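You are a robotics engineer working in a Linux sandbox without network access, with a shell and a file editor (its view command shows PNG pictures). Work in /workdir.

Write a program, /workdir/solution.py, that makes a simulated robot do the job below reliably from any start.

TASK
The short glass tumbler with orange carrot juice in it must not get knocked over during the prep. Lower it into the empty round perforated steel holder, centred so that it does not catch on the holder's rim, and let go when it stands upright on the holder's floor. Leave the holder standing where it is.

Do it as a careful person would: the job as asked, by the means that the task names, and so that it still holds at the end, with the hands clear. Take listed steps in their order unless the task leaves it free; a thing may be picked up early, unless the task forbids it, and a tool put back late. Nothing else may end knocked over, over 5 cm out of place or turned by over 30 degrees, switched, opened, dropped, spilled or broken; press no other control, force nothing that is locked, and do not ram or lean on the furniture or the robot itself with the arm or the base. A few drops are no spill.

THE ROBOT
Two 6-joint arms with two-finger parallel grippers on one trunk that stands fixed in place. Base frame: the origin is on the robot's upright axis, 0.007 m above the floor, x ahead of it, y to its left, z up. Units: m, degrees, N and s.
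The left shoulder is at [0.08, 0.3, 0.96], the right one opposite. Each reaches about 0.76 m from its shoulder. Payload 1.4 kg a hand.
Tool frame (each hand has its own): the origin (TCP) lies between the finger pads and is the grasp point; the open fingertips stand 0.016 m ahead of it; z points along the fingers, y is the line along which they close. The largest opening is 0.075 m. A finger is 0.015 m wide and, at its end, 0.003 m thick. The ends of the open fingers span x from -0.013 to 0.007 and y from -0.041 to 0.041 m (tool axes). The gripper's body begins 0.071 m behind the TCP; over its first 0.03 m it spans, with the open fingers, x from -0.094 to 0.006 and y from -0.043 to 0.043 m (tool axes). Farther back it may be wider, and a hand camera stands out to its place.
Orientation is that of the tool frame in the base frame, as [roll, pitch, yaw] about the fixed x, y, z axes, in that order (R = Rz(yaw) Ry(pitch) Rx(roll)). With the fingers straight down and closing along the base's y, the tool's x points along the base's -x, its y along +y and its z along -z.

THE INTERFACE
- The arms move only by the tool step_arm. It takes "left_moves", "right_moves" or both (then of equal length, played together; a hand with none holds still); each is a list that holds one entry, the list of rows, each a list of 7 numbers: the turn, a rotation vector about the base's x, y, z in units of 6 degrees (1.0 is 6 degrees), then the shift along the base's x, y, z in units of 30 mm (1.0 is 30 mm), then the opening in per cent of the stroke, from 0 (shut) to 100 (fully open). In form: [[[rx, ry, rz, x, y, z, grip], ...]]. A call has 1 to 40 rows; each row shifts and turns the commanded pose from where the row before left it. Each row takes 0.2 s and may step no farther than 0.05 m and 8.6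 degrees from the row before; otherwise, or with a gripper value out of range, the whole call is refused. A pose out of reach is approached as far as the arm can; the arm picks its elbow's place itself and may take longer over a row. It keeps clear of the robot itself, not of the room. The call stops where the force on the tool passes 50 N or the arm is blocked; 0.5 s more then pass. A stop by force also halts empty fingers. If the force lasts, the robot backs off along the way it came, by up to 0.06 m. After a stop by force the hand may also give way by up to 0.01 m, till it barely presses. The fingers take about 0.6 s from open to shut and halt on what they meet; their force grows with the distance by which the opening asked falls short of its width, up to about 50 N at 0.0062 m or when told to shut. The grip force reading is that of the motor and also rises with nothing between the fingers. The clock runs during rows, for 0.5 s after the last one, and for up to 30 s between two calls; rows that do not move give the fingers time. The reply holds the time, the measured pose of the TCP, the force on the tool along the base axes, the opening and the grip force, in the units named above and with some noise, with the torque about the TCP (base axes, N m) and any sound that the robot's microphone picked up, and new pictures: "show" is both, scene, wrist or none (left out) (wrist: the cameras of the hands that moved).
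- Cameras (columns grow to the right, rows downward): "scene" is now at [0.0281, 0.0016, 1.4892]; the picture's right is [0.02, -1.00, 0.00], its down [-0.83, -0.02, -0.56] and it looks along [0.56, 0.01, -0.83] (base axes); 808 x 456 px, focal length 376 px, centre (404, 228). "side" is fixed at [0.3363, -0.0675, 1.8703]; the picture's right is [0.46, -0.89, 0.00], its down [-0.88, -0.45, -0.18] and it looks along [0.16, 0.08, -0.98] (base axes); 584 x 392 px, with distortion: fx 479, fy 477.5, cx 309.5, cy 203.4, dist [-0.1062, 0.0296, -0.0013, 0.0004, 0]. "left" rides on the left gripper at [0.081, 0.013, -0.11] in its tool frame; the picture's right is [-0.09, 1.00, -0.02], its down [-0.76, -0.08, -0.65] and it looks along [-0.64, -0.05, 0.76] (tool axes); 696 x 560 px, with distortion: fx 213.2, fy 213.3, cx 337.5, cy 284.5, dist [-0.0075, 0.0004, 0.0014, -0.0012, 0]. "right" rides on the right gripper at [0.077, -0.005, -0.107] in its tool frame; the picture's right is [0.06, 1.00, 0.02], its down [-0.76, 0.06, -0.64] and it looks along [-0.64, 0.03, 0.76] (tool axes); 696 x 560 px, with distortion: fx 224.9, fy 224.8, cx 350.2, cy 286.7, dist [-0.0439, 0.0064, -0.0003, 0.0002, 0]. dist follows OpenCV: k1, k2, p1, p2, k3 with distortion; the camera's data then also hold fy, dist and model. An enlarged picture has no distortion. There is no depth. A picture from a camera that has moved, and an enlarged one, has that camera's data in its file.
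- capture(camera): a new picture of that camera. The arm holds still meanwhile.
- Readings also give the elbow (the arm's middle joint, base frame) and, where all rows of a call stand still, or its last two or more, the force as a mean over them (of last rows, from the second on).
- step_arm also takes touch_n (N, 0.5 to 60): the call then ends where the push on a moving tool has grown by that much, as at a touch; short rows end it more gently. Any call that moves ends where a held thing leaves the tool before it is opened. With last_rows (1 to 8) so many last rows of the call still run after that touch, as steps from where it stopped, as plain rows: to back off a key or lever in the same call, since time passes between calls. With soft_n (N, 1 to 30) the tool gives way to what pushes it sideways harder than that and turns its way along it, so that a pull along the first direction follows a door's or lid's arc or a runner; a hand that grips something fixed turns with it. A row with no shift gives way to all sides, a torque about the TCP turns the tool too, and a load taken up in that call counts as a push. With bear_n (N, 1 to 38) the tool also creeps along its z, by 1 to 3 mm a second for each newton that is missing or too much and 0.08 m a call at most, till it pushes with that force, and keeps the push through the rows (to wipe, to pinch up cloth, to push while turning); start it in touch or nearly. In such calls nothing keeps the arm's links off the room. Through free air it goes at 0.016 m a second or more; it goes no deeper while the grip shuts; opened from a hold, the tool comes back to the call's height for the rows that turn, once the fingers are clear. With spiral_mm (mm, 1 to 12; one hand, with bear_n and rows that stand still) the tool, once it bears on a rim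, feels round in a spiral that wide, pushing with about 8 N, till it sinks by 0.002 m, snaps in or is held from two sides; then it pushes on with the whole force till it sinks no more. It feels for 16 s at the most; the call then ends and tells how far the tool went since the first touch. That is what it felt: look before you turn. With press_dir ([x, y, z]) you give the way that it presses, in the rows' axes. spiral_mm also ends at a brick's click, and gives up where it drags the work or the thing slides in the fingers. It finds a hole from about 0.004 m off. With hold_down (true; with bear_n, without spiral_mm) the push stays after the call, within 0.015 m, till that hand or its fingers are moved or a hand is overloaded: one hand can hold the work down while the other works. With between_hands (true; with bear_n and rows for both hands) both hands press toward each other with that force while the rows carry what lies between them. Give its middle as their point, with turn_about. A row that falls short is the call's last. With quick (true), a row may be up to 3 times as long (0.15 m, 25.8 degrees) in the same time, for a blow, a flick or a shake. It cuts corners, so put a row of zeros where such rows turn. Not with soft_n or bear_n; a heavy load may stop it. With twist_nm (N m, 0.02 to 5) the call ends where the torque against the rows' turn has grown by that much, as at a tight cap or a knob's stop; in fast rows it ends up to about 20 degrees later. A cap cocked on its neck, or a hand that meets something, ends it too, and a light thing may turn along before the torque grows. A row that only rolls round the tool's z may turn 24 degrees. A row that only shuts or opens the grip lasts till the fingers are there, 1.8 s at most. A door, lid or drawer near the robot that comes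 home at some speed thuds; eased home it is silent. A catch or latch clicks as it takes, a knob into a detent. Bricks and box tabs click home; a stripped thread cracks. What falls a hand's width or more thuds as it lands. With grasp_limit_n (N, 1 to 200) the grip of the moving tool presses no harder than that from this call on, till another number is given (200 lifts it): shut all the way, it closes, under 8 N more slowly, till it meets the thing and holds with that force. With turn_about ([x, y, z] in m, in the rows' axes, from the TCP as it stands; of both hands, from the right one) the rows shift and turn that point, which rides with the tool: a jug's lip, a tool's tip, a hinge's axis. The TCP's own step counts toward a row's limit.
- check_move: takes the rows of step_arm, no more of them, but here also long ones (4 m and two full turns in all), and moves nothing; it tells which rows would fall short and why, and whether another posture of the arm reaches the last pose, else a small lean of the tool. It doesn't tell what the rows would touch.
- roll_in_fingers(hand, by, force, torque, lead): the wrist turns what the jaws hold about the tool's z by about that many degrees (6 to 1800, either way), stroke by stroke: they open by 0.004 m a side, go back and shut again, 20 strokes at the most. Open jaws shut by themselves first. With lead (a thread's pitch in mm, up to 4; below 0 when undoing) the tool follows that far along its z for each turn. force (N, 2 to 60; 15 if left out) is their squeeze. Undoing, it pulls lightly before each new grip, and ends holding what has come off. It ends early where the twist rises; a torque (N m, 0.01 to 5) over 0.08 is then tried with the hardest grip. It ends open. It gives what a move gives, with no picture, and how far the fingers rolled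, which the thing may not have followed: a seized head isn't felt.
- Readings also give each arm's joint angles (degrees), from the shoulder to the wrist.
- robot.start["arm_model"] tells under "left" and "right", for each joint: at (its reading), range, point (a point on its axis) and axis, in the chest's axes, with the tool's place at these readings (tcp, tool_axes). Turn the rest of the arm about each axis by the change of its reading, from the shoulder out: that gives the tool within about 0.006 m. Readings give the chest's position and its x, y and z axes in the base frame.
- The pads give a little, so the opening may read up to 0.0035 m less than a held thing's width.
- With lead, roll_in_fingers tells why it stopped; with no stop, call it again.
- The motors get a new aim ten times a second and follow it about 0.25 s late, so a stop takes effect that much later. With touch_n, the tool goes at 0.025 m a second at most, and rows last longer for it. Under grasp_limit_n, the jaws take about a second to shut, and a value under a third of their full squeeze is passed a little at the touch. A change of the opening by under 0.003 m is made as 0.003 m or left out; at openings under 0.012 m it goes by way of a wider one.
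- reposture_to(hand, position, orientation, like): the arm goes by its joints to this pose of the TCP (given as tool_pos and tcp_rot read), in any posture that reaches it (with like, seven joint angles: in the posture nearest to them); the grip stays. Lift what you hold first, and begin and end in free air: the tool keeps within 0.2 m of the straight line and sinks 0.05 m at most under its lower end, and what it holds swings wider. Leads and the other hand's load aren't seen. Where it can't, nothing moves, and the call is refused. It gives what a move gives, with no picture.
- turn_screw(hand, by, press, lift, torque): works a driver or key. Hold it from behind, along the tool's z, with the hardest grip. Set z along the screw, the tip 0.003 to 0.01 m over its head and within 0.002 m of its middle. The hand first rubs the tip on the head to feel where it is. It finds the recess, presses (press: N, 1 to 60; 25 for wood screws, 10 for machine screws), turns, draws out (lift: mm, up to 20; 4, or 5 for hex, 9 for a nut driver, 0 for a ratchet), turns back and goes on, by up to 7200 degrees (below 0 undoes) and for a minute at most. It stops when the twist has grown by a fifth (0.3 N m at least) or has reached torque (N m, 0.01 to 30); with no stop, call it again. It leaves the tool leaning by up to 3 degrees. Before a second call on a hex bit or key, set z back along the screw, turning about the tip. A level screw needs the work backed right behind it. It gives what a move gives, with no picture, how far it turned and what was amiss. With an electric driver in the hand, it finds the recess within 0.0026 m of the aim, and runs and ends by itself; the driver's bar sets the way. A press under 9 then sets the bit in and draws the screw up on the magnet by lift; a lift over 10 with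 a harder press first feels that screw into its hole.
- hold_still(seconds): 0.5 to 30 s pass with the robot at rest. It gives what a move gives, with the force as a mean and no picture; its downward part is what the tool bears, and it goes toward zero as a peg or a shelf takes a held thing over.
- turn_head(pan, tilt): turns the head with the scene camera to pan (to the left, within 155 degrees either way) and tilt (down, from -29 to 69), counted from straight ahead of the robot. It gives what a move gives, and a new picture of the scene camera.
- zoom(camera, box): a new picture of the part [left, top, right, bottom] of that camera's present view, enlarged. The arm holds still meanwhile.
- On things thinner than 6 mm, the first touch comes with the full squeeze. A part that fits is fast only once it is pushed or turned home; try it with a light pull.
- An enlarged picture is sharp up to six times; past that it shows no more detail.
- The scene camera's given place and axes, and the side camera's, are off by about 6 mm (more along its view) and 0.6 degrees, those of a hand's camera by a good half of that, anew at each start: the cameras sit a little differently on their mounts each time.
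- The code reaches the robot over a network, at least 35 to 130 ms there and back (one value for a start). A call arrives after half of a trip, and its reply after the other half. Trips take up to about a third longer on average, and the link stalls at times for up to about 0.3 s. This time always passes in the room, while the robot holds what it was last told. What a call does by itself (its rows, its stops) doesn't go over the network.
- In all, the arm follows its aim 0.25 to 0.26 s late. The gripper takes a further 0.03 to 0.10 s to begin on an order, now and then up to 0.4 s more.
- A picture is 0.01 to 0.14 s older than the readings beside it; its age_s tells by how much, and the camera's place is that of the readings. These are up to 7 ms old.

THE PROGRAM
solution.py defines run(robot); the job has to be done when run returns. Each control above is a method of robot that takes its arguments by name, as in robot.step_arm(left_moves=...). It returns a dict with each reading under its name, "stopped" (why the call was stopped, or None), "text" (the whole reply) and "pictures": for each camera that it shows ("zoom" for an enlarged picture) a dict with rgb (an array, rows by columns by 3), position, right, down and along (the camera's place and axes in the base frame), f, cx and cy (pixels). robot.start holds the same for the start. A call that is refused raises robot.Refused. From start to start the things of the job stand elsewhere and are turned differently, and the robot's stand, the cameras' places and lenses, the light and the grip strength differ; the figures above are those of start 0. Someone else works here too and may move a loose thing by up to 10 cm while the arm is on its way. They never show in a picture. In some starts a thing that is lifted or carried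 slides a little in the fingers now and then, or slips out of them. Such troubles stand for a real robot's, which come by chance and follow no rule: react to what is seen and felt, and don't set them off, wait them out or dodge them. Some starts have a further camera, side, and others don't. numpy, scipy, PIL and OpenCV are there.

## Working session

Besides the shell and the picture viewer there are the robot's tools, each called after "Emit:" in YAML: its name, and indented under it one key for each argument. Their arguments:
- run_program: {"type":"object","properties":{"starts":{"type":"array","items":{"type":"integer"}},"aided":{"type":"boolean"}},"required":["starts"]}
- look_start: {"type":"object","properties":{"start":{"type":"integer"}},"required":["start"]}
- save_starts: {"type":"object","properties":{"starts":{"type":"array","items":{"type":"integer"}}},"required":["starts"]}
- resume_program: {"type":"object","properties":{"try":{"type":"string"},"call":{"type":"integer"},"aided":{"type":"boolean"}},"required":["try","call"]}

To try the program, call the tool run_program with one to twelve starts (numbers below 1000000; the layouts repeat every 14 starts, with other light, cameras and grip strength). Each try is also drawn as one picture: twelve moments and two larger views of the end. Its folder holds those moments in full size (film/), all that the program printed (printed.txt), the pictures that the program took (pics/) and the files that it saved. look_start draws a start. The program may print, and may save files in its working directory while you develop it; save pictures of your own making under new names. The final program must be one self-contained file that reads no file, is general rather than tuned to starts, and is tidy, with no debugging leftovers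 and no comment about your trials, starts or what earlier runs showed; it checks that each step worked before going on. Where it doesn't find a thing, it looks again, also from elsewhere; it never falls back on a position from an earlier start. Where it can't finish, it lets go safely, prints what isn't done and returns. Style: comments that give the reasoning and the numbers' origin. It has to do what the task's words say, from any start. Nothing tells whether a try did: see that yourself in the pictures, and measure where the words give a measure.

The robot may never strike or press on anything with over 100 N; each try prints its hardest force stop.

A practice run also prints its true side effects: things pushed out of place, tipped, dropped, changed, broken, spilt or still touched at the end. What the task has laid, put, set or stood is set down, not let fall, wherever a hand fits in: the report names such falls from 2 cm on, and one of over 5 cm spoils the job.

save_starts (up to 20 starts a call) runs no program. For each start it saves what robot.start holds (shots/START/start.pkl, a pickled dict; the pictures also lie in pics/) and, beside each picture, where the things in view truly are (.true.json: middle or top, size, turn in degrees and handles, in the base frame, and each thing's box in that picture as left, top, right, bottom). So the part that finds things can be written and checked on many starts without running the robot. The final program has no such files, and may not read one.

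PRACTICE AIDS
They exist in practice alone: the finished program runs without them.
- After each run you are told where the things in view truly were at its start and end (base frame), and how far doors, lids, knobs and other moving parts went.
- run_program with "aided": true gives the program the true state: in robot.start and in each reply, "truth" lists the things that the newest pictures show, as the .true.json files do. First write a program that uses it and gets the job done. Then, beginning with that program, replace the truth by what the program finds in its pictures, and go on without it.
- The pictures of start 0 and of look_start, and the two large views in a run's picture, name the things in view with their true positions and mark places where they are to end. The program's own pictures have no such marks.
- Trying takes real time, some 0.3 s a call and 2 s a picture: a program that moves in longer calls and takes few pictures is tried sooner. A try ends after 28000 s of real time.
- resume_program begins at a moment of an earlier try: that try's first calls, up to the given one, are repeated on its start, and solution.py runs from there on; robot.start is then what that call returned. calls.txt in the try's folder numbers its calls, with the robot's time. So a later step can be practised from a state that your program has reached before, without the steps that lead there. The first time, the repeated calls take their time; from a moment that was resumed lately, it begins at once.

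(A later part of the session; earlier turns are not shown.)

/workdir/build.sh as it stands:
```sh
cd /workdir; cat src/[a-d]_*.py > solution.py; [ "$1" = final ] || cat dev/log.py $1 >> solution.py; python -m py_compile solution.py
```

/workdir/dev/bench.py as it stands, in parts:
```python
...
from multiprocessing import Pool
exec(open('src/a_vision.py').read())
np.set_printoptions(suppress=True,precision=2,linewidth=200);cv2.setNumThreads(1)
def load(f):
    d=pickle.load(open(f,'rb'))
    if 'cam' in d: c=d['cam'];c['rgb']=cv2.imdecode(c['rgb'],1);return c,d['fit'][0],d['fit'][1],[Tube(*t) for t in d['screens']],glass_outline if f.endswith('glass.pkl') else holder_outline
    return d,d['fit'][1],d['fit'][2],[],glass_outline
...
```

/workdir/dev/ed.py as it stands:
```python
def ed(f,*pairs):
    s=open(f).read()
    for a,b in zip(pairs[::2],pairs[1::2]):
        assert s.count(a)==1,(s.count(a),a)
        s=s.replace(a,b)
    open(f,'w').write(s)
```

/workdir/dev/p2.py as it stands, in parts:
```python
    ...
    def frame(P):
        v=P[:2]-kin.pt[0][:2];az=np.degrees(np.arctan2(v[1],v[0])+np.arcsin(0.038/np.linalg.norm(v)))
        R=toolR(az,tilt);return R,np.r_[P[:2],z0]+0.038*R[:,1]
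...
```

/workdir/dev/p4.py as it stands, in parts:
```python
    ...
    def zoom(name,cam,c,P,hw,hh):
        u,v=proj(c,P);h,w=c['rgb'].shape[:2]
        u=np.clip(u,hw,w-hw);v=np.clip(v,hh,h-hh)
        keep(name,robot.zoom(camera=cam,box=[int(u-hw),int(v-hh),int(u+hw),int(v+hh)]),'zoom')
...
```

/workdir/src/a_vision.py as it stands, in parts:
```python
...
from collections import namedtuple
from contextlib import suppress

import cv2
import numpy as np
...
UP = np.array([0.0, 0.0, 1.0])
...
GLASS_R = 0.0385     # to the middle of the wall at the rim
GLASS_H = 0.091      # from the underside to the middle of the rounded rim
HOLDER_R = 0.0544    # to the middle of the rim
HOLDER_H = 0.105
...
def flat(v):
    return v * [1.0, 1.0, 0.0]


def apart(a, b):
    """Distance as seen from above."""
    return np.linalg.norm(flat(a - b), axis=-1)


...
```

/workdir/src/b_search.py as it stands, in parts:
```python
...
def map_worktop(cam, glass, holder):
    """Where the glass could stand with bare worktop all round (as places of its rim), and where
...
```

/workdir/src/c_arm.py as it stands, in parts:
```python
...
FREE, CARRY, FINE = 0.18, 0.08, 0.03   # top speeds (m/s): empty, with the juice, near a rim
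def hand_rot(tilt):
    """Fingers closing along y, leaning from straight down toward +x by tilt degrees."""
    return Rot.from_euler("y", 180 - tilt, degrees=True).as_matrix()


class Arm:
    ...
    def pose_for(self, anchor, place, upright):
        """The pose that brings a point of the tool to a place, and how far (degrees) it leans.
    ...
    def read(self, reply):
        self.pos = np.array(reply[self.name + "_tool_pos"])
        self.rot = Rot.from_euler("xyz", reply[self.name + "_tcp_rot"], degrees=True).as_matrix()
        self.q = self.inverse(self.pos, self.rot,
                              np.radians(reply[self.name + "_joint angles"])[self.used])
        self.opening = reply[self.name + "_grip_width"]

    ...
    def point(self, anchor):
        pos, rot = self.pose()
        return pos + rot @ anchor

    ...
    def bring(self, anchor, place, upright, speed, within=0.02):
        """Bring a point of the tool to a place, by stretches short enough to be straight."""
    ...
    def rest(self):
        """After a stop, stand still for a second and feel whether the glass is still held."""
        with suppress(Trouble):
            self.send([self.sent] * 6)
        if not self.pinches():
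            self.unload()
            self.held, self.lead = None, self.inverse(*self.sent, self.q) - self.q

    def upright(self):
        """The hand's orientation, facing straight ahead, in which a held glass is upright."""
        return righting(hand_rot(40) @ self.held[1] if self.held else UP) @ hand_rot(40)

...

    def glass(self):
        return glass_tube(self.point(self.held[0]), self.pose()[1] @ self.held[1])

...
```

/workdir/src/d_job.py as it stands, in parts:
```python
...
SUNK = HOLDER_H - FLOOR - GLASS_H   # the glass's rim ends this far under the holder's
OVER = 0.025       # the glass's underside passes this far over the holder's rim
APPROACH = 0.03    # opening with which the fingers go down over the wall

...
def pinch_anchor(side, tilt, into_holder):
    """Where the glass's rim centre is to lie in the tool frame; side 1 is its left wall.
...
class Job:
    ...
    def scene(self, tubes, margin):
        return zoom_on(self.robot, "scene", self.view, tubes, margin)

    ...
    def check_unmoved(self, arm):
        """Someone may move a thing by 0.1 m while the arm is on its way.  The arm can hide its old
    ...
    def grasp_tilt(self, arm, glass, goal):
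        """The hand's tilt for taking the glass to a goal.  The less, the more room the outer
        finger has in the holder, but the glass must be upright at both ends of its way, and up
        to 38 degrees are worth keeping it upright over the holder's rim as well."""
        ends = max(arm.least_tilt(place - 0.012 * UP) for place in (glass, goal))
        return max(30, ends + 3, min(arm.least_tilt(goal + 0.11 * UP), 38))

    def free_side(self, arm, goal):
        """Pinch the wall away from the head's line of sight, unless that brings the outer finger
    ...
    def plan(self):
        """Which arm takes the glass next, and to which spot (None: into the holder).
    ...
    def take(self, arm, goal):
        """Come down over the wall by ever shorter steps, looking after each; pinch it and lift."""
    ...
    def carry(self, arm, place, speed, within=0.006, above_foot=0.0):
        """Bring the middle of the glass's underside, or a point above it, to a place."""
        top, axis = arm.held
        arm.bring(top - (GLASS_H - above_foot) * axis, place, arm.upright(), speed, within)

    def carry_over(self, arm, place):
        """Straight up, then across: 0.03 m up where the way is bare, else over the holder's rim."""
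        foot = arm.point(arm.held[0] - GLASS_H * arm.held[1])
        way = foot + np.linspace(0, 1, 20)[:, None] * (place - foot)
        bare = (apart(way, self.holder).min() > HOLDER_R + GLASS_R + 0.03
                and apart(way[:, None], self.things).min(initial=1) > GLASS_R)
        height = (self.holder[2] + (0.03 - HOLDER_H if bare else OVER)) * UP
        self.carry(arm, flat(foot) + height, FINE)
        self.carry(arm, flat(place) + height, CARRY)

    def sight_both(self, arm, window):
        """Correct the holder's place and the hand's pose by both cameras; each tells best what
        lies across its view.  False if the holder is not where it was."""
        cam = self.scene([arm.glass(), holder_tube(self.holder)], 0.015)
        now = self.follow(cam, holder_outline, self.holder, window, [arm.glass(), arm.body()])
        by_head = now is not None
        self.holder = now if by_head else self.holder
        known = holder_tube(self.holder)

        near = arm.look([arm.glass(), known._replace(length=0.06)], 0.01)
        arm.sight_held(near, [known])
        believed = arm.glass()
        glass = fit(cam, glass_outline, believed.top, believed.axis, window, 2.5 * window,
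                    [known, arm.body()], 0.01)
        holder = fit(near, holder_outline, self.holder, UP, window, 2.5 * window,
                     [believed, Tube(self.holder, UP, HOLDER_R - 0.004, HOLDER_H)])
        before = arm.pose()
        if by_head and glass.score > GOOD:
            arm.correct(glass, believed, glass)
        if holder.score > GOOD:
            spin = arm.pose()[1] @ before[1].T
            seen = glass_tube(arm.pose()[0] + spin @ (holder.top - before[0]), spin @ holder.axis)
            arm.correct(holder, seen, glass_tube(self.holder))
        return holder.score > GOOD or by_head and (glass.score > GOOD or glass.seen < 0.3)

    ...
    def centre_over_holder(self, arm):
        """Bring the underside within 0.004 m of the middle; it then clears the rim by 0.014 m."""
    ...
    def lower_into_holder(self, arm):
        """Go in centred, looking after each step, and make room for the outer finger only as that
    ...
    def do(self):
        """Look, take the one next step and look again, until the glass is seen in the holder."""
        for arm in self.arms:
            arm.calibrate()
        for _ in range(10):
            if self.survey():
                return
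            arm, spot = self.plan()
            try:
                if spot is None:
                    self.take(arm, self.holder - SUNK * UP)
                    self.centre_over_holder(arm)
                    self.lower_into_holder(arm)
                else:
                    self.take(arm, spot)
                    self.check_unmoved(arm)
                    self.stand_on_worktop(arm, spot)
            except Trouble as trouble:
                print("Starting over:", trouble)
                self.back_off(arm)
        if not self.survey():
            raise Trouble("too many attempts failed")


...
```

View /workdir/my/camsize.png

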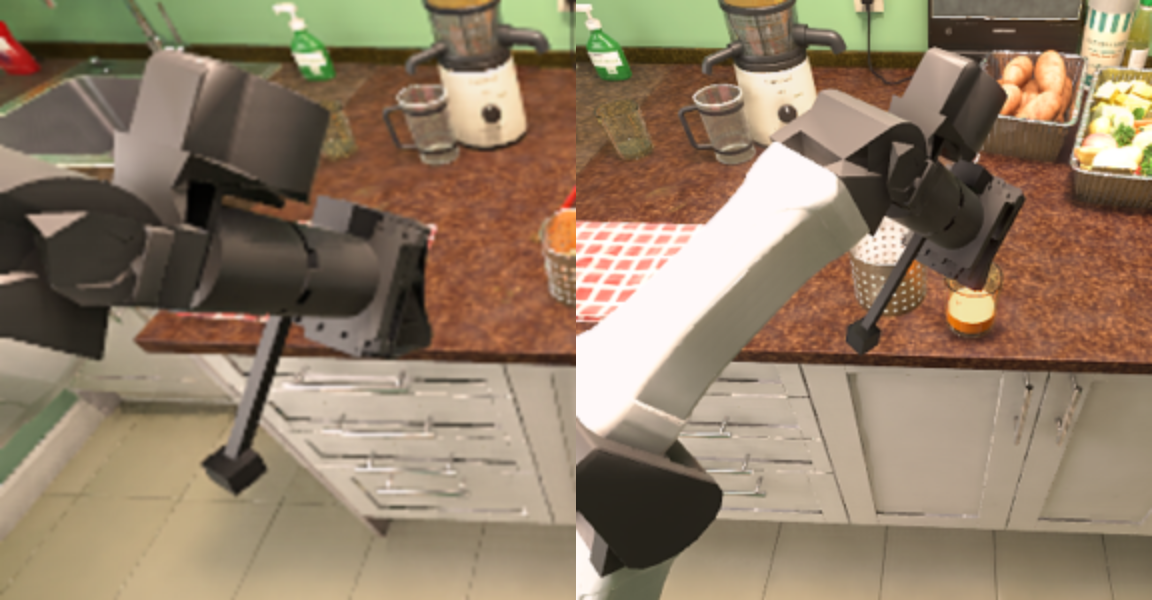

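```bash
cd /workdir && python - <<'E'
exec(open('dev/ed.py').read())
s=open('src/d_job.py').read()
a=s.index('    def carry_over(');b=s.index('    def sight_both(')
s=s[:a]+'''    def has_room(self, arm, place):
        """Whether the glass, with its underside at this place, and the hand's camera both keep
        clear.  0.03 m covers the 0.02 m by which the hand may stray between two looks."""
        pos, rot, _ = arm.pose_for(arm.foot(), place, arm.upright())
        camera = pos + rot @ arm.lens["position"]
        off_holder = [apart(camera, self.holder) - HOLDER_R, camera[2] - self.holder[2]]
        gaps = (apart(place, self.holder) - HOLDER_R - GLASS_R,
                apart(place, self.things).min(initial=1) - GLASS_R,
                np.linalg.norm(np.maximum(off_holder, 0)),
                apart(camera, self.things).min(initial=1))
        return min(gaps) > 0.03

    def carry_over(self, arm, place):
        """Carry the glass straight to above a place.  It survives a slip only from low down, so it
        stays low for as long as there is room, and rises over the holder's rim for the rest."""
        low, high = (self.holder[2] - HOLDER_H + LOW) * UP, (self.holder[2] + OVER) * UP
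        way = np.linspace(flat(arm.point(arm.foot())), flat(place), 20)
        clear = list(takewhile(lambda point: self.has_room(arm, point + low), way))
        if len(clear) > 1:
            self.carry(arm, clear[-1] + low, CARRY)
        if len(clear) < len(way):
            self.carry(arm, (clear[-1] if clear else way[0]) + high, FINE)
            self.carry(arm, way[-1] + high, CARRY)

'''+s[b:]
open('src/d_job.py','w').write(s)
ed('src/d_job.py',
'''        top, axis = arm.held
        arm.bring(top - (GLASS_H - above_foot) * axis, place, arm.upright(), speed, within)
''','''        arm.bring(arm.foot() + above_foot * arm.held[1], place, arm.upright(), speed, within)
''',
'''OVER = 0.025       # the glass's underside passes this far over the holder's rim
''','''LOW = 0.03         # the glass's underside passes this far over the worktop
OVER = 0.025       # and this far over the holder's rim, for a loaded arm sags by up to 0.015 m
''',
'''                if spot is None:
                    self.take(arm, self.holder - SUNK * UP)
                    self.centre_over_holder(arm)
                    self.lower_into_holder(arm)
                else:
                    self.take(arm, spot)
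                    self.check_unmoved(arm)
''','''                self.take(arm, self.holder - SUNK * UP if spot is None else spot)
                self.check_unmoved(arm)
                if spot is None:
                    self.centre_over_holder(arm)
                    self.lower_into_holder(arm)
                else:
''')
ed('src/c_arm.py','''    def glass(self):
''','''    def foot(self):
        """The middle of the held glass's underside, in the tool frame."""
        return self.held[0] - GLASS_H * self.held[1]

    def glass(self):
''')
ed('src/a_vision.py','''from contextlib import suppress
''','''from contextlib import suppress
from itertools import takewhile
''')
E
cat > dev/t_low.py <<'E'
import pickle,os,sys,time,json,glob
exec(''.join(open(f).read() for f in sorted(glob.glob('src/[a-d]_*.py'))))
np.set_printoptions(suppress=True,precision=3,linewidth=200)
for d in sys.argv[1:]:
    s=int(d.split('start')[-1])%14
    class R: start=pickle.load(open(f'shots/{s}/start.pkl','rb'))
    f=sorted(glob.glob(d+'/pics/*scene.json'))
    f=[x for x in f if not x.endswith('000_scene.json')][0]
    cam={k:np.array(v) if isinstance(v,list) else v for k,v in json.load(open(f)).items()};cam['rgb']=cv2.imread(f[:-4]+'png')[:,:,::-1].copy()
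    l=[x for x in open(d+'/log.txt') if x.startswith('## plan')][0]
    j=Job(R)
    j.glass,j.holder=[np.array(l.split(k+' [')[1].split(']')[0].split(),float)/1e3 for k in('glass','holder')]
    j.spots,j.things=map_worktop(cam,j.glass,j.holder)
    out=[]
    for k in range(4):
        arm,spot=j.plan();goal=j.holder-SUNK*UP if spot is None else spot
        tilt=j.grasp_tilt(arm,j.glass,goal);arm.held=pinch_anchor(j.free_side(arm,goal),tilt,spot is None),hand_rot(tilt).T@UP
        way=np.linspace(flat(j.glass),flat(goal),20);t=time.process_time()
        ok=[j.has_room(arm,p+(j.holder[2]-HOLDER_H+LOW)*UP) for p in way]
        out.append('%s tilt %.0f len %.2f %s (%.2fs)'%(arm.name,tilt,apart(way[0],way[-1]),''.join('.#'[not o] for o in ok),time.process_time()-t));arm.held=None
        if spot is None: break
        j.glass=spot
    print(s,' | '.join(out))
E
python dev/t_low.py runs/025_* runs/027_start43 runs/027_start45
```

```text
4 left tilt 42 len 0.17 ......############## (0.01s)
5 left tilt 36 len 0.29 ...........######### (0.01s)
6 right tilt 46 len 0.21 .................... (0.01s) | left tilt 46 len 0.14 ..################## (0.01s)
7 right tilt 46 len 0.16 .....############### (0.01s)
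8 left tilt 38 len 0.32 ............######## (0.01s)
9 right tilt 48 len 0.09 .................... (0.01s) | left tilt 52 len 0.13 ..################## (0.01s)
10 right tilt 38 len 0.17 .................... (0.01s) | left tilt 42 len 0.18 .......############# (0.01s)
11 left tilt 40 len 0.24 ..........########## (0.01s)
12 left tilt 42 len 0.12 #################### (0.01s)
13 left tilt 40 len 0.29 ............######## (0.01s)
0 right tilt 36 len 0.13 .................... (0.01s) | left tilt 38 len 0.29 ...........######### (0.01s)
2 right tilt 48 len 0.20 ##......############ (0.01s)
1 right tilt 39 len 0.24 #################### (0.01s)
3 left tilt 38 len 0.19 .......############# (0.01s)
```

```bash
cd /workdir && python - <<'E'
exec(open('dev/ed.py').read())
ed('src/d_job.py',
'''    def has_room(self, arm, place):
        """Whether the glass, with its underside at this place, and the hand's camera both keep
        clear.  0.03 m covers the 0.02 m by which the hand may stray between two looks."""
''','''    def clearance(self, arm, place):
        """How near the glass, with its underside here, or the hand's camera comes to anything."""
''',
'''        gaps = (apart(place, self.holder) - HOLDER_R - GLASS_R,
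                apart(place, self.things).min(initial=1) - GLASS_R,
                np.linalg.norm(np.maximum(off_holder, 0)),
                apart(camera, self.things).min(initial=1))
        return min(gaps) > 0.03
''','''        return min(apart(place, self.holder) - HOLDER_R - GLASS_R,
                   apart(place, self.things).min(initial=1) - GLASS_R,
                   np.linalg.norm(np.maximum(off_holder, 0)),
                   apart(camera, self.things).min(initial=1))
''',
'''        clear = list(takewhile(lambda point: self.has_room(arm, point + low), way))
''','''        # The hand may stray by 0.02 m on a long way, but little while it leaves a tight place.
        needed = np.clip(self.clearance(arm, way[0] + low) - 0.002, 0.01, 0.03)
        clear = list(takewhile(lambda point: self.clearance(arm, point + low) > needed, way))
''')
ed('dev/t_low.py',"ok=[j.has_room(","ok=[j.clearance(","''.join('.#'[not o] for o in ok)","np.round(np.array(ok)[::2]*1e3).astype(int)")
E
python dev/t_low.py runs/025_* runs/027_start43 runs/027_start45; python dev/t_plan.py runs/027_start43 runs/027_start45 runs/025_start44
```

```text
4 left tilt 42 len 0.17 [ 62  58  42  24   6 -12 -30 -48 -66 -84] (0.01s)
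5 left tilt 36 len 0.29 [160 141 124 107  76  45  15 -16 -47 -78] (0.01s)
6 right tilt 46 len 0.21 [149 166 164 145 127 109  92  76  62  49] (0.01s) | left tilt 46 len 0.14 [ 44  30  15   1 -14 -28 -42 -57 -71 -86] (0.01s)
7 right tilt 46 len 0.16 [ 69  52  35  18   1 -16 -33 -50 -67 -84] (0.01s)
8 left tilt 38 len 0.32 [199 177 158 127  93  59  25  -8 -42 -76] (0.01s)
9 right tilt 48 len 0.09 [123 114 105  97  88  79  71  62  54  46] (0.01s) | left tilt 52 len 0.13 [ 41  27  13  -1 -15 -29 -43 -58 -72 -86] (0.01s)
10 right tilt 38 len 0.17 [139 142 142 143 147 151 137 123 109  96] (0.01s) | left tilt 42 len 0.18 [ 90  71  52  32  13  -6 -25 -45 -64 -83] (0.01s)
11 left tilt 40 len 0.24 [ 89  75  63  56  48  22  -3 -29 -55 -80] (0.01s)
12 left tilt 42 len 0.12 [ 27  14   2 -11 -23 -36 -49 -61 -74 -87] (0.00s)
13 left tilt 40 len 0.29 [129 125 107  93  76  46  15 -16 -47 -78] (0.01s)
0 right tilt 36 len 0.13 [155 168 180 193 206 215 216 210 204 199] (0.01s) | left tilt 38 len 0.29 [195 167 136 105  75  44  14 -17 -47 -78] (0.00s)
2 right tilt 48 len 0.20 [ 21  32  45  42  21   1 -20 -41 -62 -83] (0.01s)
1 right tilt 39 len 0.24 [ 16  -8 -32 -36 -32  -8  -4 -30 -55 -80] (0.01s)
3 left tilt 38 len 0.19 [ 99  79  59  38  18  -2 -22 -42 -63 -83] (0.01s)
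1 right IN tilt 39 None
3 left out tilt 38 None
2 right IN tilt 48 None
```

View /workdir/my/plan.png

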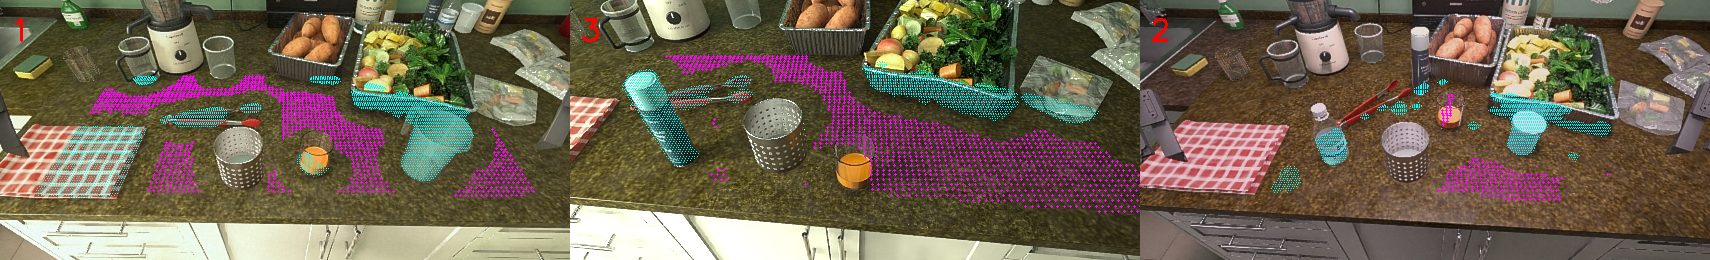

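```bash
cd /workdir && sh build.sh final; awk 'length>100 {print FILENAME": "FNR": "length}' solution.py; tail -3 solution.py; md5sum solution.py
```

```text
        print("Done: the glass stands in the holder.")
    except (Trouble, robot.Refused) as trouble:
        print("Not done: the glass is not in the holder, because", trouble)
0d0a86038a2329214ab5141101e8d6c8  solution.py
```

Emit:
run_program:
  starts: [5010,5011,5012,5013,5014,5015,5016,5017,5018,5019]

```text
start 5010: the program ran to its end; ended at 91 s after 65 calls; force stops 0; side effects: none; picture: runs/030_start5010/film.png
truly, at the start (base frame, m): tumbler middle [0.568, 0.004, 0.96], turned 103.0 degrees; cutlery holder top [0.566, 0.124, 0.917], turned 88.0 degrees; salt lid middle [0.498, 0.332, 1.049], turned 81.0 degrees; salt canister middle [0.498, 0.332, 0.981], turned 81.0 degrees; steel cutlery holder middle [0.566, 0.124, 0.967], turned 88.0 degrees; marker pen middle [0.358, -0.763, 0.923], turned -63.0 degrees; spinach leaf middle [0.628, -0.35, 0.996], turned -116.0 degrees; kale sprig middle [0.635, -0.373, 0.98], turned -82.0 degrees; tongs middle [0.724, 0.244, 0.929], turned -90.0 degrees; spinach leaf middle [0.646, -0.298, 0.992], turned -129.0 degrees; kale sprig middle [0.671, -0.369, 1.005], turned 170.0 degrees
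truly, at the end (base frame, m): tumbler middle [0.573, 0.131, 0.964], turned 113.0 degrees; salt lid middle [0.498, 0.332, 1.049], turned 81.0 degrees; salt canister middle [0.498, 0.332, 0.981], turned 81.0 degrees; spinach leaf middle [0.628, -0.35, 0.996], turned -116.0 degrees; kale sprig middle [0.635, -0.373, 0.98], turned -82.0 degrees; marker pen middle [0.358, -0.763, 0.923], turned -63.0 degrees; kale sprig middle [0.671, -0.369, 1.005], turned 170.0 degrees; spinach leaf middle [0.646, -0.298, 0.992], turned -129.0 degrees; tea towel middle [0.529, 0.69, 0.917], its own corners [[0.405, 0.53, 0.915], [0.41, 0.531, 0.917], [0.409, 0.538, 0.918], [0.41, 0.543, 0.92]], 26% lying open; carrot chunk middle [0.654, -0.301, 0.978], turned -114.0 degrees; kale sprig middle [0.665, -0.341, 0.958], turned 61.0 degrees
Done: the glass stands in the holder.

start 5011: the program ran to its end; ended at 92 s after 70 calls; force stops 0; side effects: none; picture: runs/030_start5011/film.png
truly, at the start (base frame, m): tumbler middle [0.55, 0.018, 0.954], turned -40.0 degrees; cutlery holder top [0.507, 0.308, 0.91], turned -71.0 degrees; steel cutlery holder middle [0.507, 0.308, 0.961], turned -71.0 degrees; tea towel middle [0.459, 0.687, 0.91], its own corners [[0.36, 0.511, 0.909], [0.365, 0.513, 0.91], [0.363, 0.52, 0.912], [0.363, 0.525, 0.914]], 26% lying open; second prep counter cupboard door middle [0.428, -0.222, 0.513], turned to 0.0 degrees (shut 0.0, open 94.0); spinach leaf middle [0.705, -0.328, 0.989], turned -108.0 degrees; kale sprig middle [0.716, -0.349, 0.974], turned -73.0 degrees; spinach leaf middle [0.716, -0.273, 0.986], turned -121.0 degrees; carrot chunk middle [0.724, -0.276, 0.973], turned -106.0 degrees; kale sprig middle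 [0.741, -0.314, 0.951], turned 69.0 degrees
truly, at the end (base frame, m): tumbler middle [0.512, 0.301, 0.958], turned -7.0 degrees; cutlery holder top [0.507, 0.308, 0.91], turned -71.0 degrees; steel cutlery holder middle [0.507, 0.308, 0.961], turned -71.0 degrees; tea towel middle [0.459, 0.687, 0.91], its own corners [[0.36, 0.511, 0.909], [0.365, 0.513, 0.91], [0.363, 0.52, 0.912], [0.363, 0.525, 0.914]], 26% lying open
truly, parts that move: second prep counter cupboard door turns from 0 (shut) to 94 (open) degrees: 0 at the start, 0 to 0 on the way, 0 at the end; juicer dial turns from 0 (shut) to 60 (open) degrees: 0 at the start, 0 to 0 on the way, 0 at the end; top left prep counter drawer slides from 0 (shut) to 825 (open) mm: 0 at the start, 0 to 0 on the way, 0 at the end
Done: the glass stands in the holder.

start 5012: the program ran to its end; ended at 162 s after 124 calls; force stops 0; side effects: none; picture: runs/030_start5012/film.png
truly, at the start (base frame, m): tumbler middle [0.546, -0.18, 0.949], turned -161.0 degrees; steel cutlery holder middle [0.595, 0.172, 0.956], turned -146.0 degrees; tea towel middle [0.551, 0.541, 0.906], its own corners [[0.432, 0.378, 0.904], [0.436, 0.38, 0.906], [0.435, 0.386, 0.907], [0.436, 0.391, 0.909]], 26% lying open; second prep counter cupboard door middle [0.411, -0.358, 0.509], turned to 0.0 degrees (shut 0.0, open 94.0); spinach leaf middle [0.69, -0.444, 0.981], turned -127.0 degrees; carrot chunk middle [0.699, -0.447, 0.968], turned -112.0 degrees; spinach leaf middle [0.673, -0.497, 0.985], turned -115.0 degrees; apple piece middle [0.73, -0.286, 0.992], turned -101.0 degrees; kale sprig middle [0.731, -0.365, 0.977], turned -76.0 degrees; kale sprig middle [0.681, -0.519, 0.969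], turned -80.0 degrees
truly, at the end (base frame, m): tumbler middle [0.593, 0.162, 0.953], turned -116.0 degrees; cutlery holder top [0.59, 0.17, 0.906], turned -141.0 degrees; tea towel middle [0.551, 0.541, 0.906], its own corners [[0.432, 0.378, 0.904], [0.436, 0.38, 0.906], [0.435, 0.386, 0.907], [0.436, 0.391, 0.909]], 26% lying open; spinach leaf middle [0.673, -0.497, 0.985], turned -115.0 degrees; spinach leaf middle [0.69, -0.444, 0.981], turned -127.0 degrees; kale sprig middle [0.681, -0.519, 0.969], turned -80.0 degrees; carrot chunk middle [0.699, -0.447, 0.968], turned -112.0 degrees; steel cutlery holder middle [0.59, 0.17, 0.956], turned -141.0 degrees; kale sprig middle [0.717, -0.515, 0.995], turned 171.0 degrees
truly, parts that move: second prep counter cupboard door turns from 0 (shut) to 94 (open) degrees: 0 at the start, 0 to 0 on the way, 0 at the end; juicer dial turns from 0 (shut) to 60 (open) degrees: 0 at the start, 0 to 0 on the way, 0 at the end; juicer auger turns from 0 (shut) to 360 (open) degrees: 0 at the start, 0 to 0 on the way, 0 at the end; top left prep counter drawer slides from 0 (shut) to 825 (open) mm: 0 at the start, 0 to 0 on the way, 0 at the end
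Done: the glass stands in the holder.

start 5013: the program ran to its end; ended at 92 s after 68 calls; force stops 0; side effects: none; picture: runs/030_start5013/film.png
truly, at the start (base frame, m): tumbler middle [0.477, -0.093, 0.948], turned -172.0 degrees; cutlery holder top [0.459, 0.089, 0.904], turned 42.0 degrees; measuring jug middle [0.486, -0.366, 0.974], turned 18.0 degrees; steel cutlery holder middle [0.459, 0.089, 0.955], turned 42.0 degrees; tea towel middle [0.502, 0.544, 0.904], its own corners [[0.383, 0.38, 0.903], [0.388, 0.382, 0.904], [0.387, 0.388, 0.906], [0.387, 0.393, 0.908]], 26% lying open; tongs middle [0.657, 0.186, 0.917], turned -86.0 degrees; spinach leaf middle [0.633, -0.493, 0.984], turned -115.0 degrees; kale sprig middle [0.641, -0.515, 0.968], turned -80.0 degrees; spinach leaf middle [0.649, -0.439, 0.981], turned -132.0 degrees; carrot chunk middle [0.658, -0.443, 0.968], turned -112.0 degrees; kale sprig middle [0.677, -0.51, 0.993], turned 172.0 degrees; kale sprig middle [0.67, -0.482, 0.945], turned 63.0 degrees
truly, at the end (base frame, m): tumbler middle [0.456, 0.097, 0.952], turned -155.0 degrees; measuring jug middle [0.486, -0.366, 0.974], turned 18.0 degrees; tea towel middle [0.502, 0.544, 0.904], its own corners [[0.383, 0.38, 0.903], [0.388, 0.382, 0.904], [0.387, 0.388, 0.906], [0.387, 0.393, 0.908]], 26% lying open; spinach leaf middle [0.633, -0.493, 0.984], turned -115.0 degrees; spinach leaf middle [0.649, -0.439, 0.981], turned -132.0 degrees; kale sprig middle [0.641, -0.515, 0.968], turned -80.0 degrees; carrot chunk middle [0.658, -0.443, 0.968], turned -112.0 degrees; kale sprig middle [0.677, -0.51, 0.993], turned 172.0 degrees; steel cutlery holder middle [0.459, 0.088, 0.955], turned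 43.0 degrees; carrot chunk middle [0.686, -0.422, 0.978], turned -107.0 degrees; kale sprig middle [0.67, -0.482, 0.945], turned 63.0 degrees
Done: the glass stands in the holder.

start 5014: the program ran to its end; ended at 133 s after 99 calls; force stops 0; side effects: none; picture: runs/030_start5014/film.png
truly, at the start (base frame, m): tumbler middle [0.625, -0.076, 0.966], turned -39.0 degrees; cutlery holder top [0.467, 0.044, 0.922], turned 142.0 degrees; water bottle middle [0.498, 0.236, 1.007], turned -149.0 degrees; white bottle cap middle [0.498, 0.236, 1.089], turned -149.0 degrees; steel cutlery holder middle [0.467, 0.044, 0.973], turned 142.0 degrees; tea towel middle [0.508, 0.572, 0.923], its own corners [[0.382, 0.414, 0.921], [0.387, 0.415, 0.922], [0.386, 0.422, 0.924], [0.387, 0.427, 0.926]], 26% lying open; deli tub lid middle [0.53, -0.269, 1.012], turned 12.0 degrees; spinach leaf middle [0.592, -0.47, 1.001], turned -117.0 degrees; small deli tub middle [0.53, -0.269, 0.966], turned 12.0 degrees; kale sprig middle [0.599, -0.492, 0.986], turned -82.0 degrees; spinach leaf middle [0.61, -0.417, 0.999], turned -134.0 degrees; carrot chunk middle [0.619, -0.421, 0.986], turned -115.0 degrees; kale sprig middle [0.635, -0.489, 1.011], turned 169.0 degrees; kale sprig middle [0.629, -0.461, 0.964], turned 60.0 degrees; carrot chunk middle [0.648, -0.402, 0.996], turned -110.0 degrees; tongs middle [0.703, 0.168, 0.935], turned -44.0 degrees
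truly, at the end (base frame, m): tumbler middle [0.467, 0.051, 0.97], turned -28.0 degrees; white bottle cap middle [0.498, 0.236, 1.089], turned -149.0 degrees; water bottle middle [0.498, 0.236, 1.007], turned -149.0 degrees; deli tub lid middle [0.53, -0.269, 1.012], turned 12.0 degrees; tea towel middle [0.508, 0.572, 0.923], its own corners [[0.382, 0.414, 0.921], [0.387, 0.415, 0.922], [0.386, 0.422, 0.924], [0.387, 0.427, 0.926]], 26% lying open; spinach leaf middle [0.592, -0.47, 1.001], turned -117.0 degrees; small deli tub middle [0.53, -0.269, 0.966], turned 12.0 degrees; spinach leaf middle [0.61, -0.417, 0.999], turned -134.0 degrees; kale sprig middle [0.599, -0.492, 0.986], turned -82.0 degrees; carrot chunk middle [0.619, -0.421, 0.986], turned -115.0 degrees; kale sprig middle [0.635, -0.489, 1.011], turned 169.0 degrees; carrot chunk middle [0.648, -0.402, 0.996], turned -110.0 degrees; kale sprig middle [0.629, -0.461, 0.964], turned 60.0 degrees; kale sprig middle [0.654, -0.34, 0.994], turned -77.0 degrees; kale sprig middle [0.661, -0.368, 0.972], turned -150.0 degrees; spinach sprig middle [0.693, -0.459, 1.024], turned -10.0 degrees
Starting over: stopped in row 7 (right hand): the held thing left the tool; the commanded pose is now the measured one
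Done: the glass stands in the holder.

start 5015: the program ran to its end; ended at 82 s after 62 calls; force stops 0; side effects: none; picture: runs/030_start5015/film.png
truly, at the start (base frame, m): tumbler middle [0.448, -0.003, 0.965], turned 153.0 degrees; cooking spray can middle [0.5, 0.357, 1.018], turned -117.0 degrees; grey spray cap middle [0.5, 0.357, 1.106], turned -117.0 degrees; steel cutlery holder middle [0.513, 0.154, 0.972], turned -116.0 degrees; marker pen middle [0.348, -0.694, 0.928], turned -66.0 degrees; tongs middle [0.691, 0.389, 0.934], turned -75.0 degrees; spinach leaf middle [0.635, -0.293, 1.001], turned -119.0 degrees; kale sprig middle [0.641, -0.316, 0.985], turned -84.0 degrees
truly, at the end (base frame, m): tumbler middle [0.517, 0.145, 0.969], turned 176.0 degrees; grey spray cap middle [0.5, 0.357, 1.106], turned -117.0 degrees; cooking spray can middle [0.5, 0.357, 1.018], turned -117.0 degrees; marker pen middle [0.348, -0.694, 0.928], turned -66.0 degrees; spinach leaf middle [0.635, -0.293, 1.001], turned -119.0 degrees; kale sprig middle [0.641, -0.316, 0.985], turned -84.0 degrees; steel cutlery holder middle [0.514, 0.155, 0.972], turned -117.0 degrees; kale sprig middle [0.678, -0.314, 1.011], turned 167.0 degrees; spinach leaf middle [0.655, -0.241, 0.998], turned -133.0 degrees
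Done: the glass stands in the holder.

start 5016: the program ran to its end; ended at 93 s after 69 calls; force stops 0; side effects: none; picture: runs/030_start5016/film.png
truly, at the start (base frame, m): tumbler middle [0.542, -0.007, 0.96], turned 120.0 degrees; cutlery holder top [0.532, 0.165, 0.917], turned 106.0 degrees; steel cutlery holder middle [0.532, 0.165, 0.967], turned 106.0 degrees; tea towel middle [0.503, 0.571, 0.917], its own corners [[0.388, 0.405, 0.915], [0.393, 0.407, 0.917], [0.392, 0.413, 0.918], [0.392, 0.418, 0.92]], 26% lying open; olive oil bottle middle [0.69, 0.338, 1.011], turned 32.0 degrees; green oil cap middle [0.69, 0.338, 1.1], turned 32.0 degrees; spinach leaf middle [0.653, -0.463, 0.995], turned -113.0 degrees; kale sprig middle [0.661, -0.485, 0.98], turned -79.0 degrees; spinach leaf middle [0.669, -0.41, 0.992], turned -126.0 degrees; carrot chunk middle [0.677, -0.413, 0.979], turned -111.0 degrees
truly, at the end (base frame, m): tumbler middle [0.534, 0.156, 0.964], turned 138.0 degrees; tea towel middle [0.503, 0.571, 0.917], its own corners [[0.388, 0.405, 0.915], [0.393, 0.407, 0.917], [0.392, 0.413, 0.918], [0.392, 0.418, 0.92]], 26% lying open; spinach leaf middle [0.653, -0.463, 0.995], turned -113.0 degrees; green oil cap middle [0.69, 0.338, 1.1], turned 32.0 degrees; steel cutlery holder middle [0.532, 0.165, 0.967], turned 105.0 degrees; spinach leaf middle [0.669, -0.41, 0.992], turned -126.0 degrees; kale sprig middle [0.661, -0.485, 0.98], turned -79.0 degrees; carrot chunk middle [0.677, -0.413, 0.979], turned -111.0 degrees; kale sprig middle [0.697, -0.48, 1.005], turned 173.0 degrees; olive oil bottle middle [0.69, 0.338, 1.011], turned 32.0 degrees
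truly, parts that move: juicer dial turns from 0 (shut) to 60 (open) degrees: 0 at the start, 0 to 0 on the way, 0 at the end
Done: the glass stands in the holder.

start 5017: the program ran to its end; ended at 106 s after 74 calls; force stops 0; side effects: none; picture: runs/030_start5017/film.png
truly, at the start (base frame, m): tumbler middle [0.48, -0.061, 0.959], turned -114.0 degrees; tea towel middle [0.471, 0.618, 0.916], its own corners [[0.367, 0.445, 0.914], [0.371, 0.447, 0.916], [0.37, 0.453, 0.917], [0.37, 0.458, 0.92]], 26% lying open; steel cutlery holder middle [0.499, 0.232, 0.966], turned -41.0 degrees; second prep counter cupboard door middle [0.415, -0.29, 0.519], turned to 0.0 degrees (shut 0.0, open 94.0); spinach leaf middle [0.688, -0.403, 0.995], turned -110.0 degrees; spinach leaf middle [0.701, -0.349, 0.992], turned -122.0 degrees; carrot chunk middle [0.71, -0.352, 0.978], turned -107.0 degrees; kale sprig middle [0.699, -0.425, 0.979], turned -75.0 degrees; kale sprig middle [0.725, -0.39, 0.957], turned 68.0 degrees; kale sprig middle [0.734, -0.267, 0.987], turned -70.0 degrees; carrot chunk middle [0.736, -0.329, 0.989], turned -102.0 degrees; kale sprig middle [0.744, -0.294, 0.966], turned -142.0 degrees; apple piece middle [0.726, -0.189, 1.002], turned -96.0 degrees
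truly, at the end (base frame, m): tumbler middle [0.503, 0.224, 0.963], turned -74.0 degrees; tea towel middle [0.471, 0.618, 0.916], its own corners [[0.367, 0.445, 0.914], [0.371, 0.447, 0.916], [0.37, 0.453, 0.917], [0.37, 0.458, 0.92]], 26% lying open; steel cutlery holder middle [0.499, 0.234, 0.966], turned -41.0 degrees; spinach leaf middle [0.688, -0.403, 0.995], turned -110.0 degrees; kale sprig middle [0.699, -0.425, 0.979], turned -75.0 degrees; spinach leaf middle [0.701, -0.349, 0.992], turned -122.0 degrees
truly, parts that move: second prep counter cupboard door turns from 0 (shut) to 94 (open) degrees: 0 at the start, 0 to 0 on the way, 0 at the end; juicer dial turns from 0 (shut) to 60 (open) degrees: 0 at the start, 0 to 0 on the way, 0 at the end; top left prep counter drawer slides from 0 (shut) to 825 (open) mm: 0 at the start, 0 to 0 on the way, 0 at the end
Done: the glass stands in the holder.

start 5018: the program ran to its end; ended at 162 s after 120 calls; force stops 0; side effects: none; picture: runs/030_start5018/film.png
truly, at the start (base frame, m): tumbler middle [0.658, -0.226, 0.965], turned -161.0 degrees; cutlery holder top [0.613, 0.07, 0.922], turned -116.0 degrees; measuring jug middle [0.617, -0.473, 0.992], turned -81.0 degrees; steel cutlery holder middle [0.613, 0.07, 0.972], turned -116.0 degrees; tea towel middle [0.663, 0.523, 0.922], its own corners [[0.543, 0.361, 0.92], [0.548, 0.362, 0.922], [0.547, 0.369, 0.923], [0.547, 0.374, 0.925]], 26% lying open; second prep counter cupboard door middle [0.521, -0.375, 0.524], turned to 0.0 degrees (shut 0.0, open 94.0); spinach leaf middle [0.799, -0.462, 0.998], turned -133.0 degrees
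truly, at the end (base frame, m): tumbler middle [0.62, 0.076, 0.969], turned -129.0 degrees; cutlery holder top [0.612, 0.069, 0.922], turned -116.0 degrees; measuring jug middle [0.617, -0.473, 0.992], turned -81.0 degrees; tea towel middle [0.663, 0.523, 0.922], its own corners [[0.543, 0.361, 0.92], [0.548, 0.362, 0.922], [0.547, 0.369, 0.923], [0.547, 0.374, 0.925]], 26% lying open
truly, parts that move: second prep counter cupboard door turns from 0 (shut) to 94 (open) degrees: 0 at the start, 0 to 0 on the way, 0 at the end
Done: the glass stands in the holder.

start 5019: the program ran to its end; ended at 99 s after 79 calls; force stops 0; side effects: none; picture: runs/030_start5019/film.png
truly, at the start (base frame, m): tumbler middle [0.642, -0.15, 0.951], turned 14.0 degrees; cutlery holder top [0.496, -0.08, 0.908], turned -138.0 degrees; steel cutlery holder middle [0.496, -0.08, 0.958], turned -138.0 degrees; tea towel middle [0.573, 0.52, 0.908], its own corners [[0.446, 0.363, 0.906], [0.451, 0.364, 0.908], [0.45, 0.371, 0.909], [0.451, 0.376, 0.911]], 26% lying open; second prep counter cupboard door middle [0.39, -0.371, 0.511], turned to 0.0 degrees (shut 0.0, open 94.0); apple piece middle [0.712, -0.315, 0.994], turned -104.0 degrees; spinach leaf middle [0.665, -0.47, 0.985], turned -135.0 degrees; apple piece middle [0.733, -0.29, 0.947], turned 121.0 degrees; kale sprig middle [0.71, -0.393, 0.979], turned -78.0 degrees; carrot chunk middle [0.673, -0.474, 0.971], turned -116.0 degrees
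truly, at the end (base frame, m): tumbler middle [0.499, -0.073, 0.955], turned 26.0 degrees; cutlery holder top [0.496, -0.08, 0.908], turned -138.0 degrees; tea towel middle [0.573, 0.52, 0.908], its own corners [[0.446, 0.363, 0.906], [0.451, 0.364, 0.908], [0.45, 0.371, 0.909], [0.451, 0.376, 0.911]], 26% lying open; spinach leaf middle [0.645, -0.522, 0.987], turned -119.0 degrees; spinach leaf middle [0.665, -0.47, 0.985], turned -135.0 degrees; kale sprig middle [0.653, -0.545, 0.971], turned -83.0 degrees; carrot chunk middle [0.673, -0.474, 0.971], turned -116.0 degrees; kale sprig middle [0.688, -0.543, 0.997], turned 169.0 degrees; carrot chunk middle [0.703, -0.455, 0.982], turned -110.0 degrees; kale sprig middle [0.683, -0.514, 0.949], turned 60.0 degrees
truly, parts that move: second prep counter cupboard door turns from 0 (shut) to 94 (open) degrees: 0 at the start, 0 to 0 on the way, 0 at the end
Done: the glass stands in the holder.
```

```bash
cd /workdir && python - <<'E'
import cv2,numpy as np,glob
ims=[]
for s in range(5010,5020):
    f=sorted(glob.glob(f'runs/030_start{s}/pics/*zoom.png'))[-1]
    im=cv2.imread(f);k=330/max(im.shape[:2]);im=cv2.resize(im,None,fx=k,fy=k,interpolation=cv2.INTER_AREA)
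    c=np.zeros((334,334,3),np.uint8);c[:im.shape[0],:im.shape[1]]=im;cv2.putText(c,str(s),(5,25),0,0.8,(255,255,255),2);ims.append(c)
cv2.imwrite('my/ends030.png',np.vstack([np.hstack(ims[:5]),np.hstack(ims[5:])]))
E
```

```text
(no output)
```

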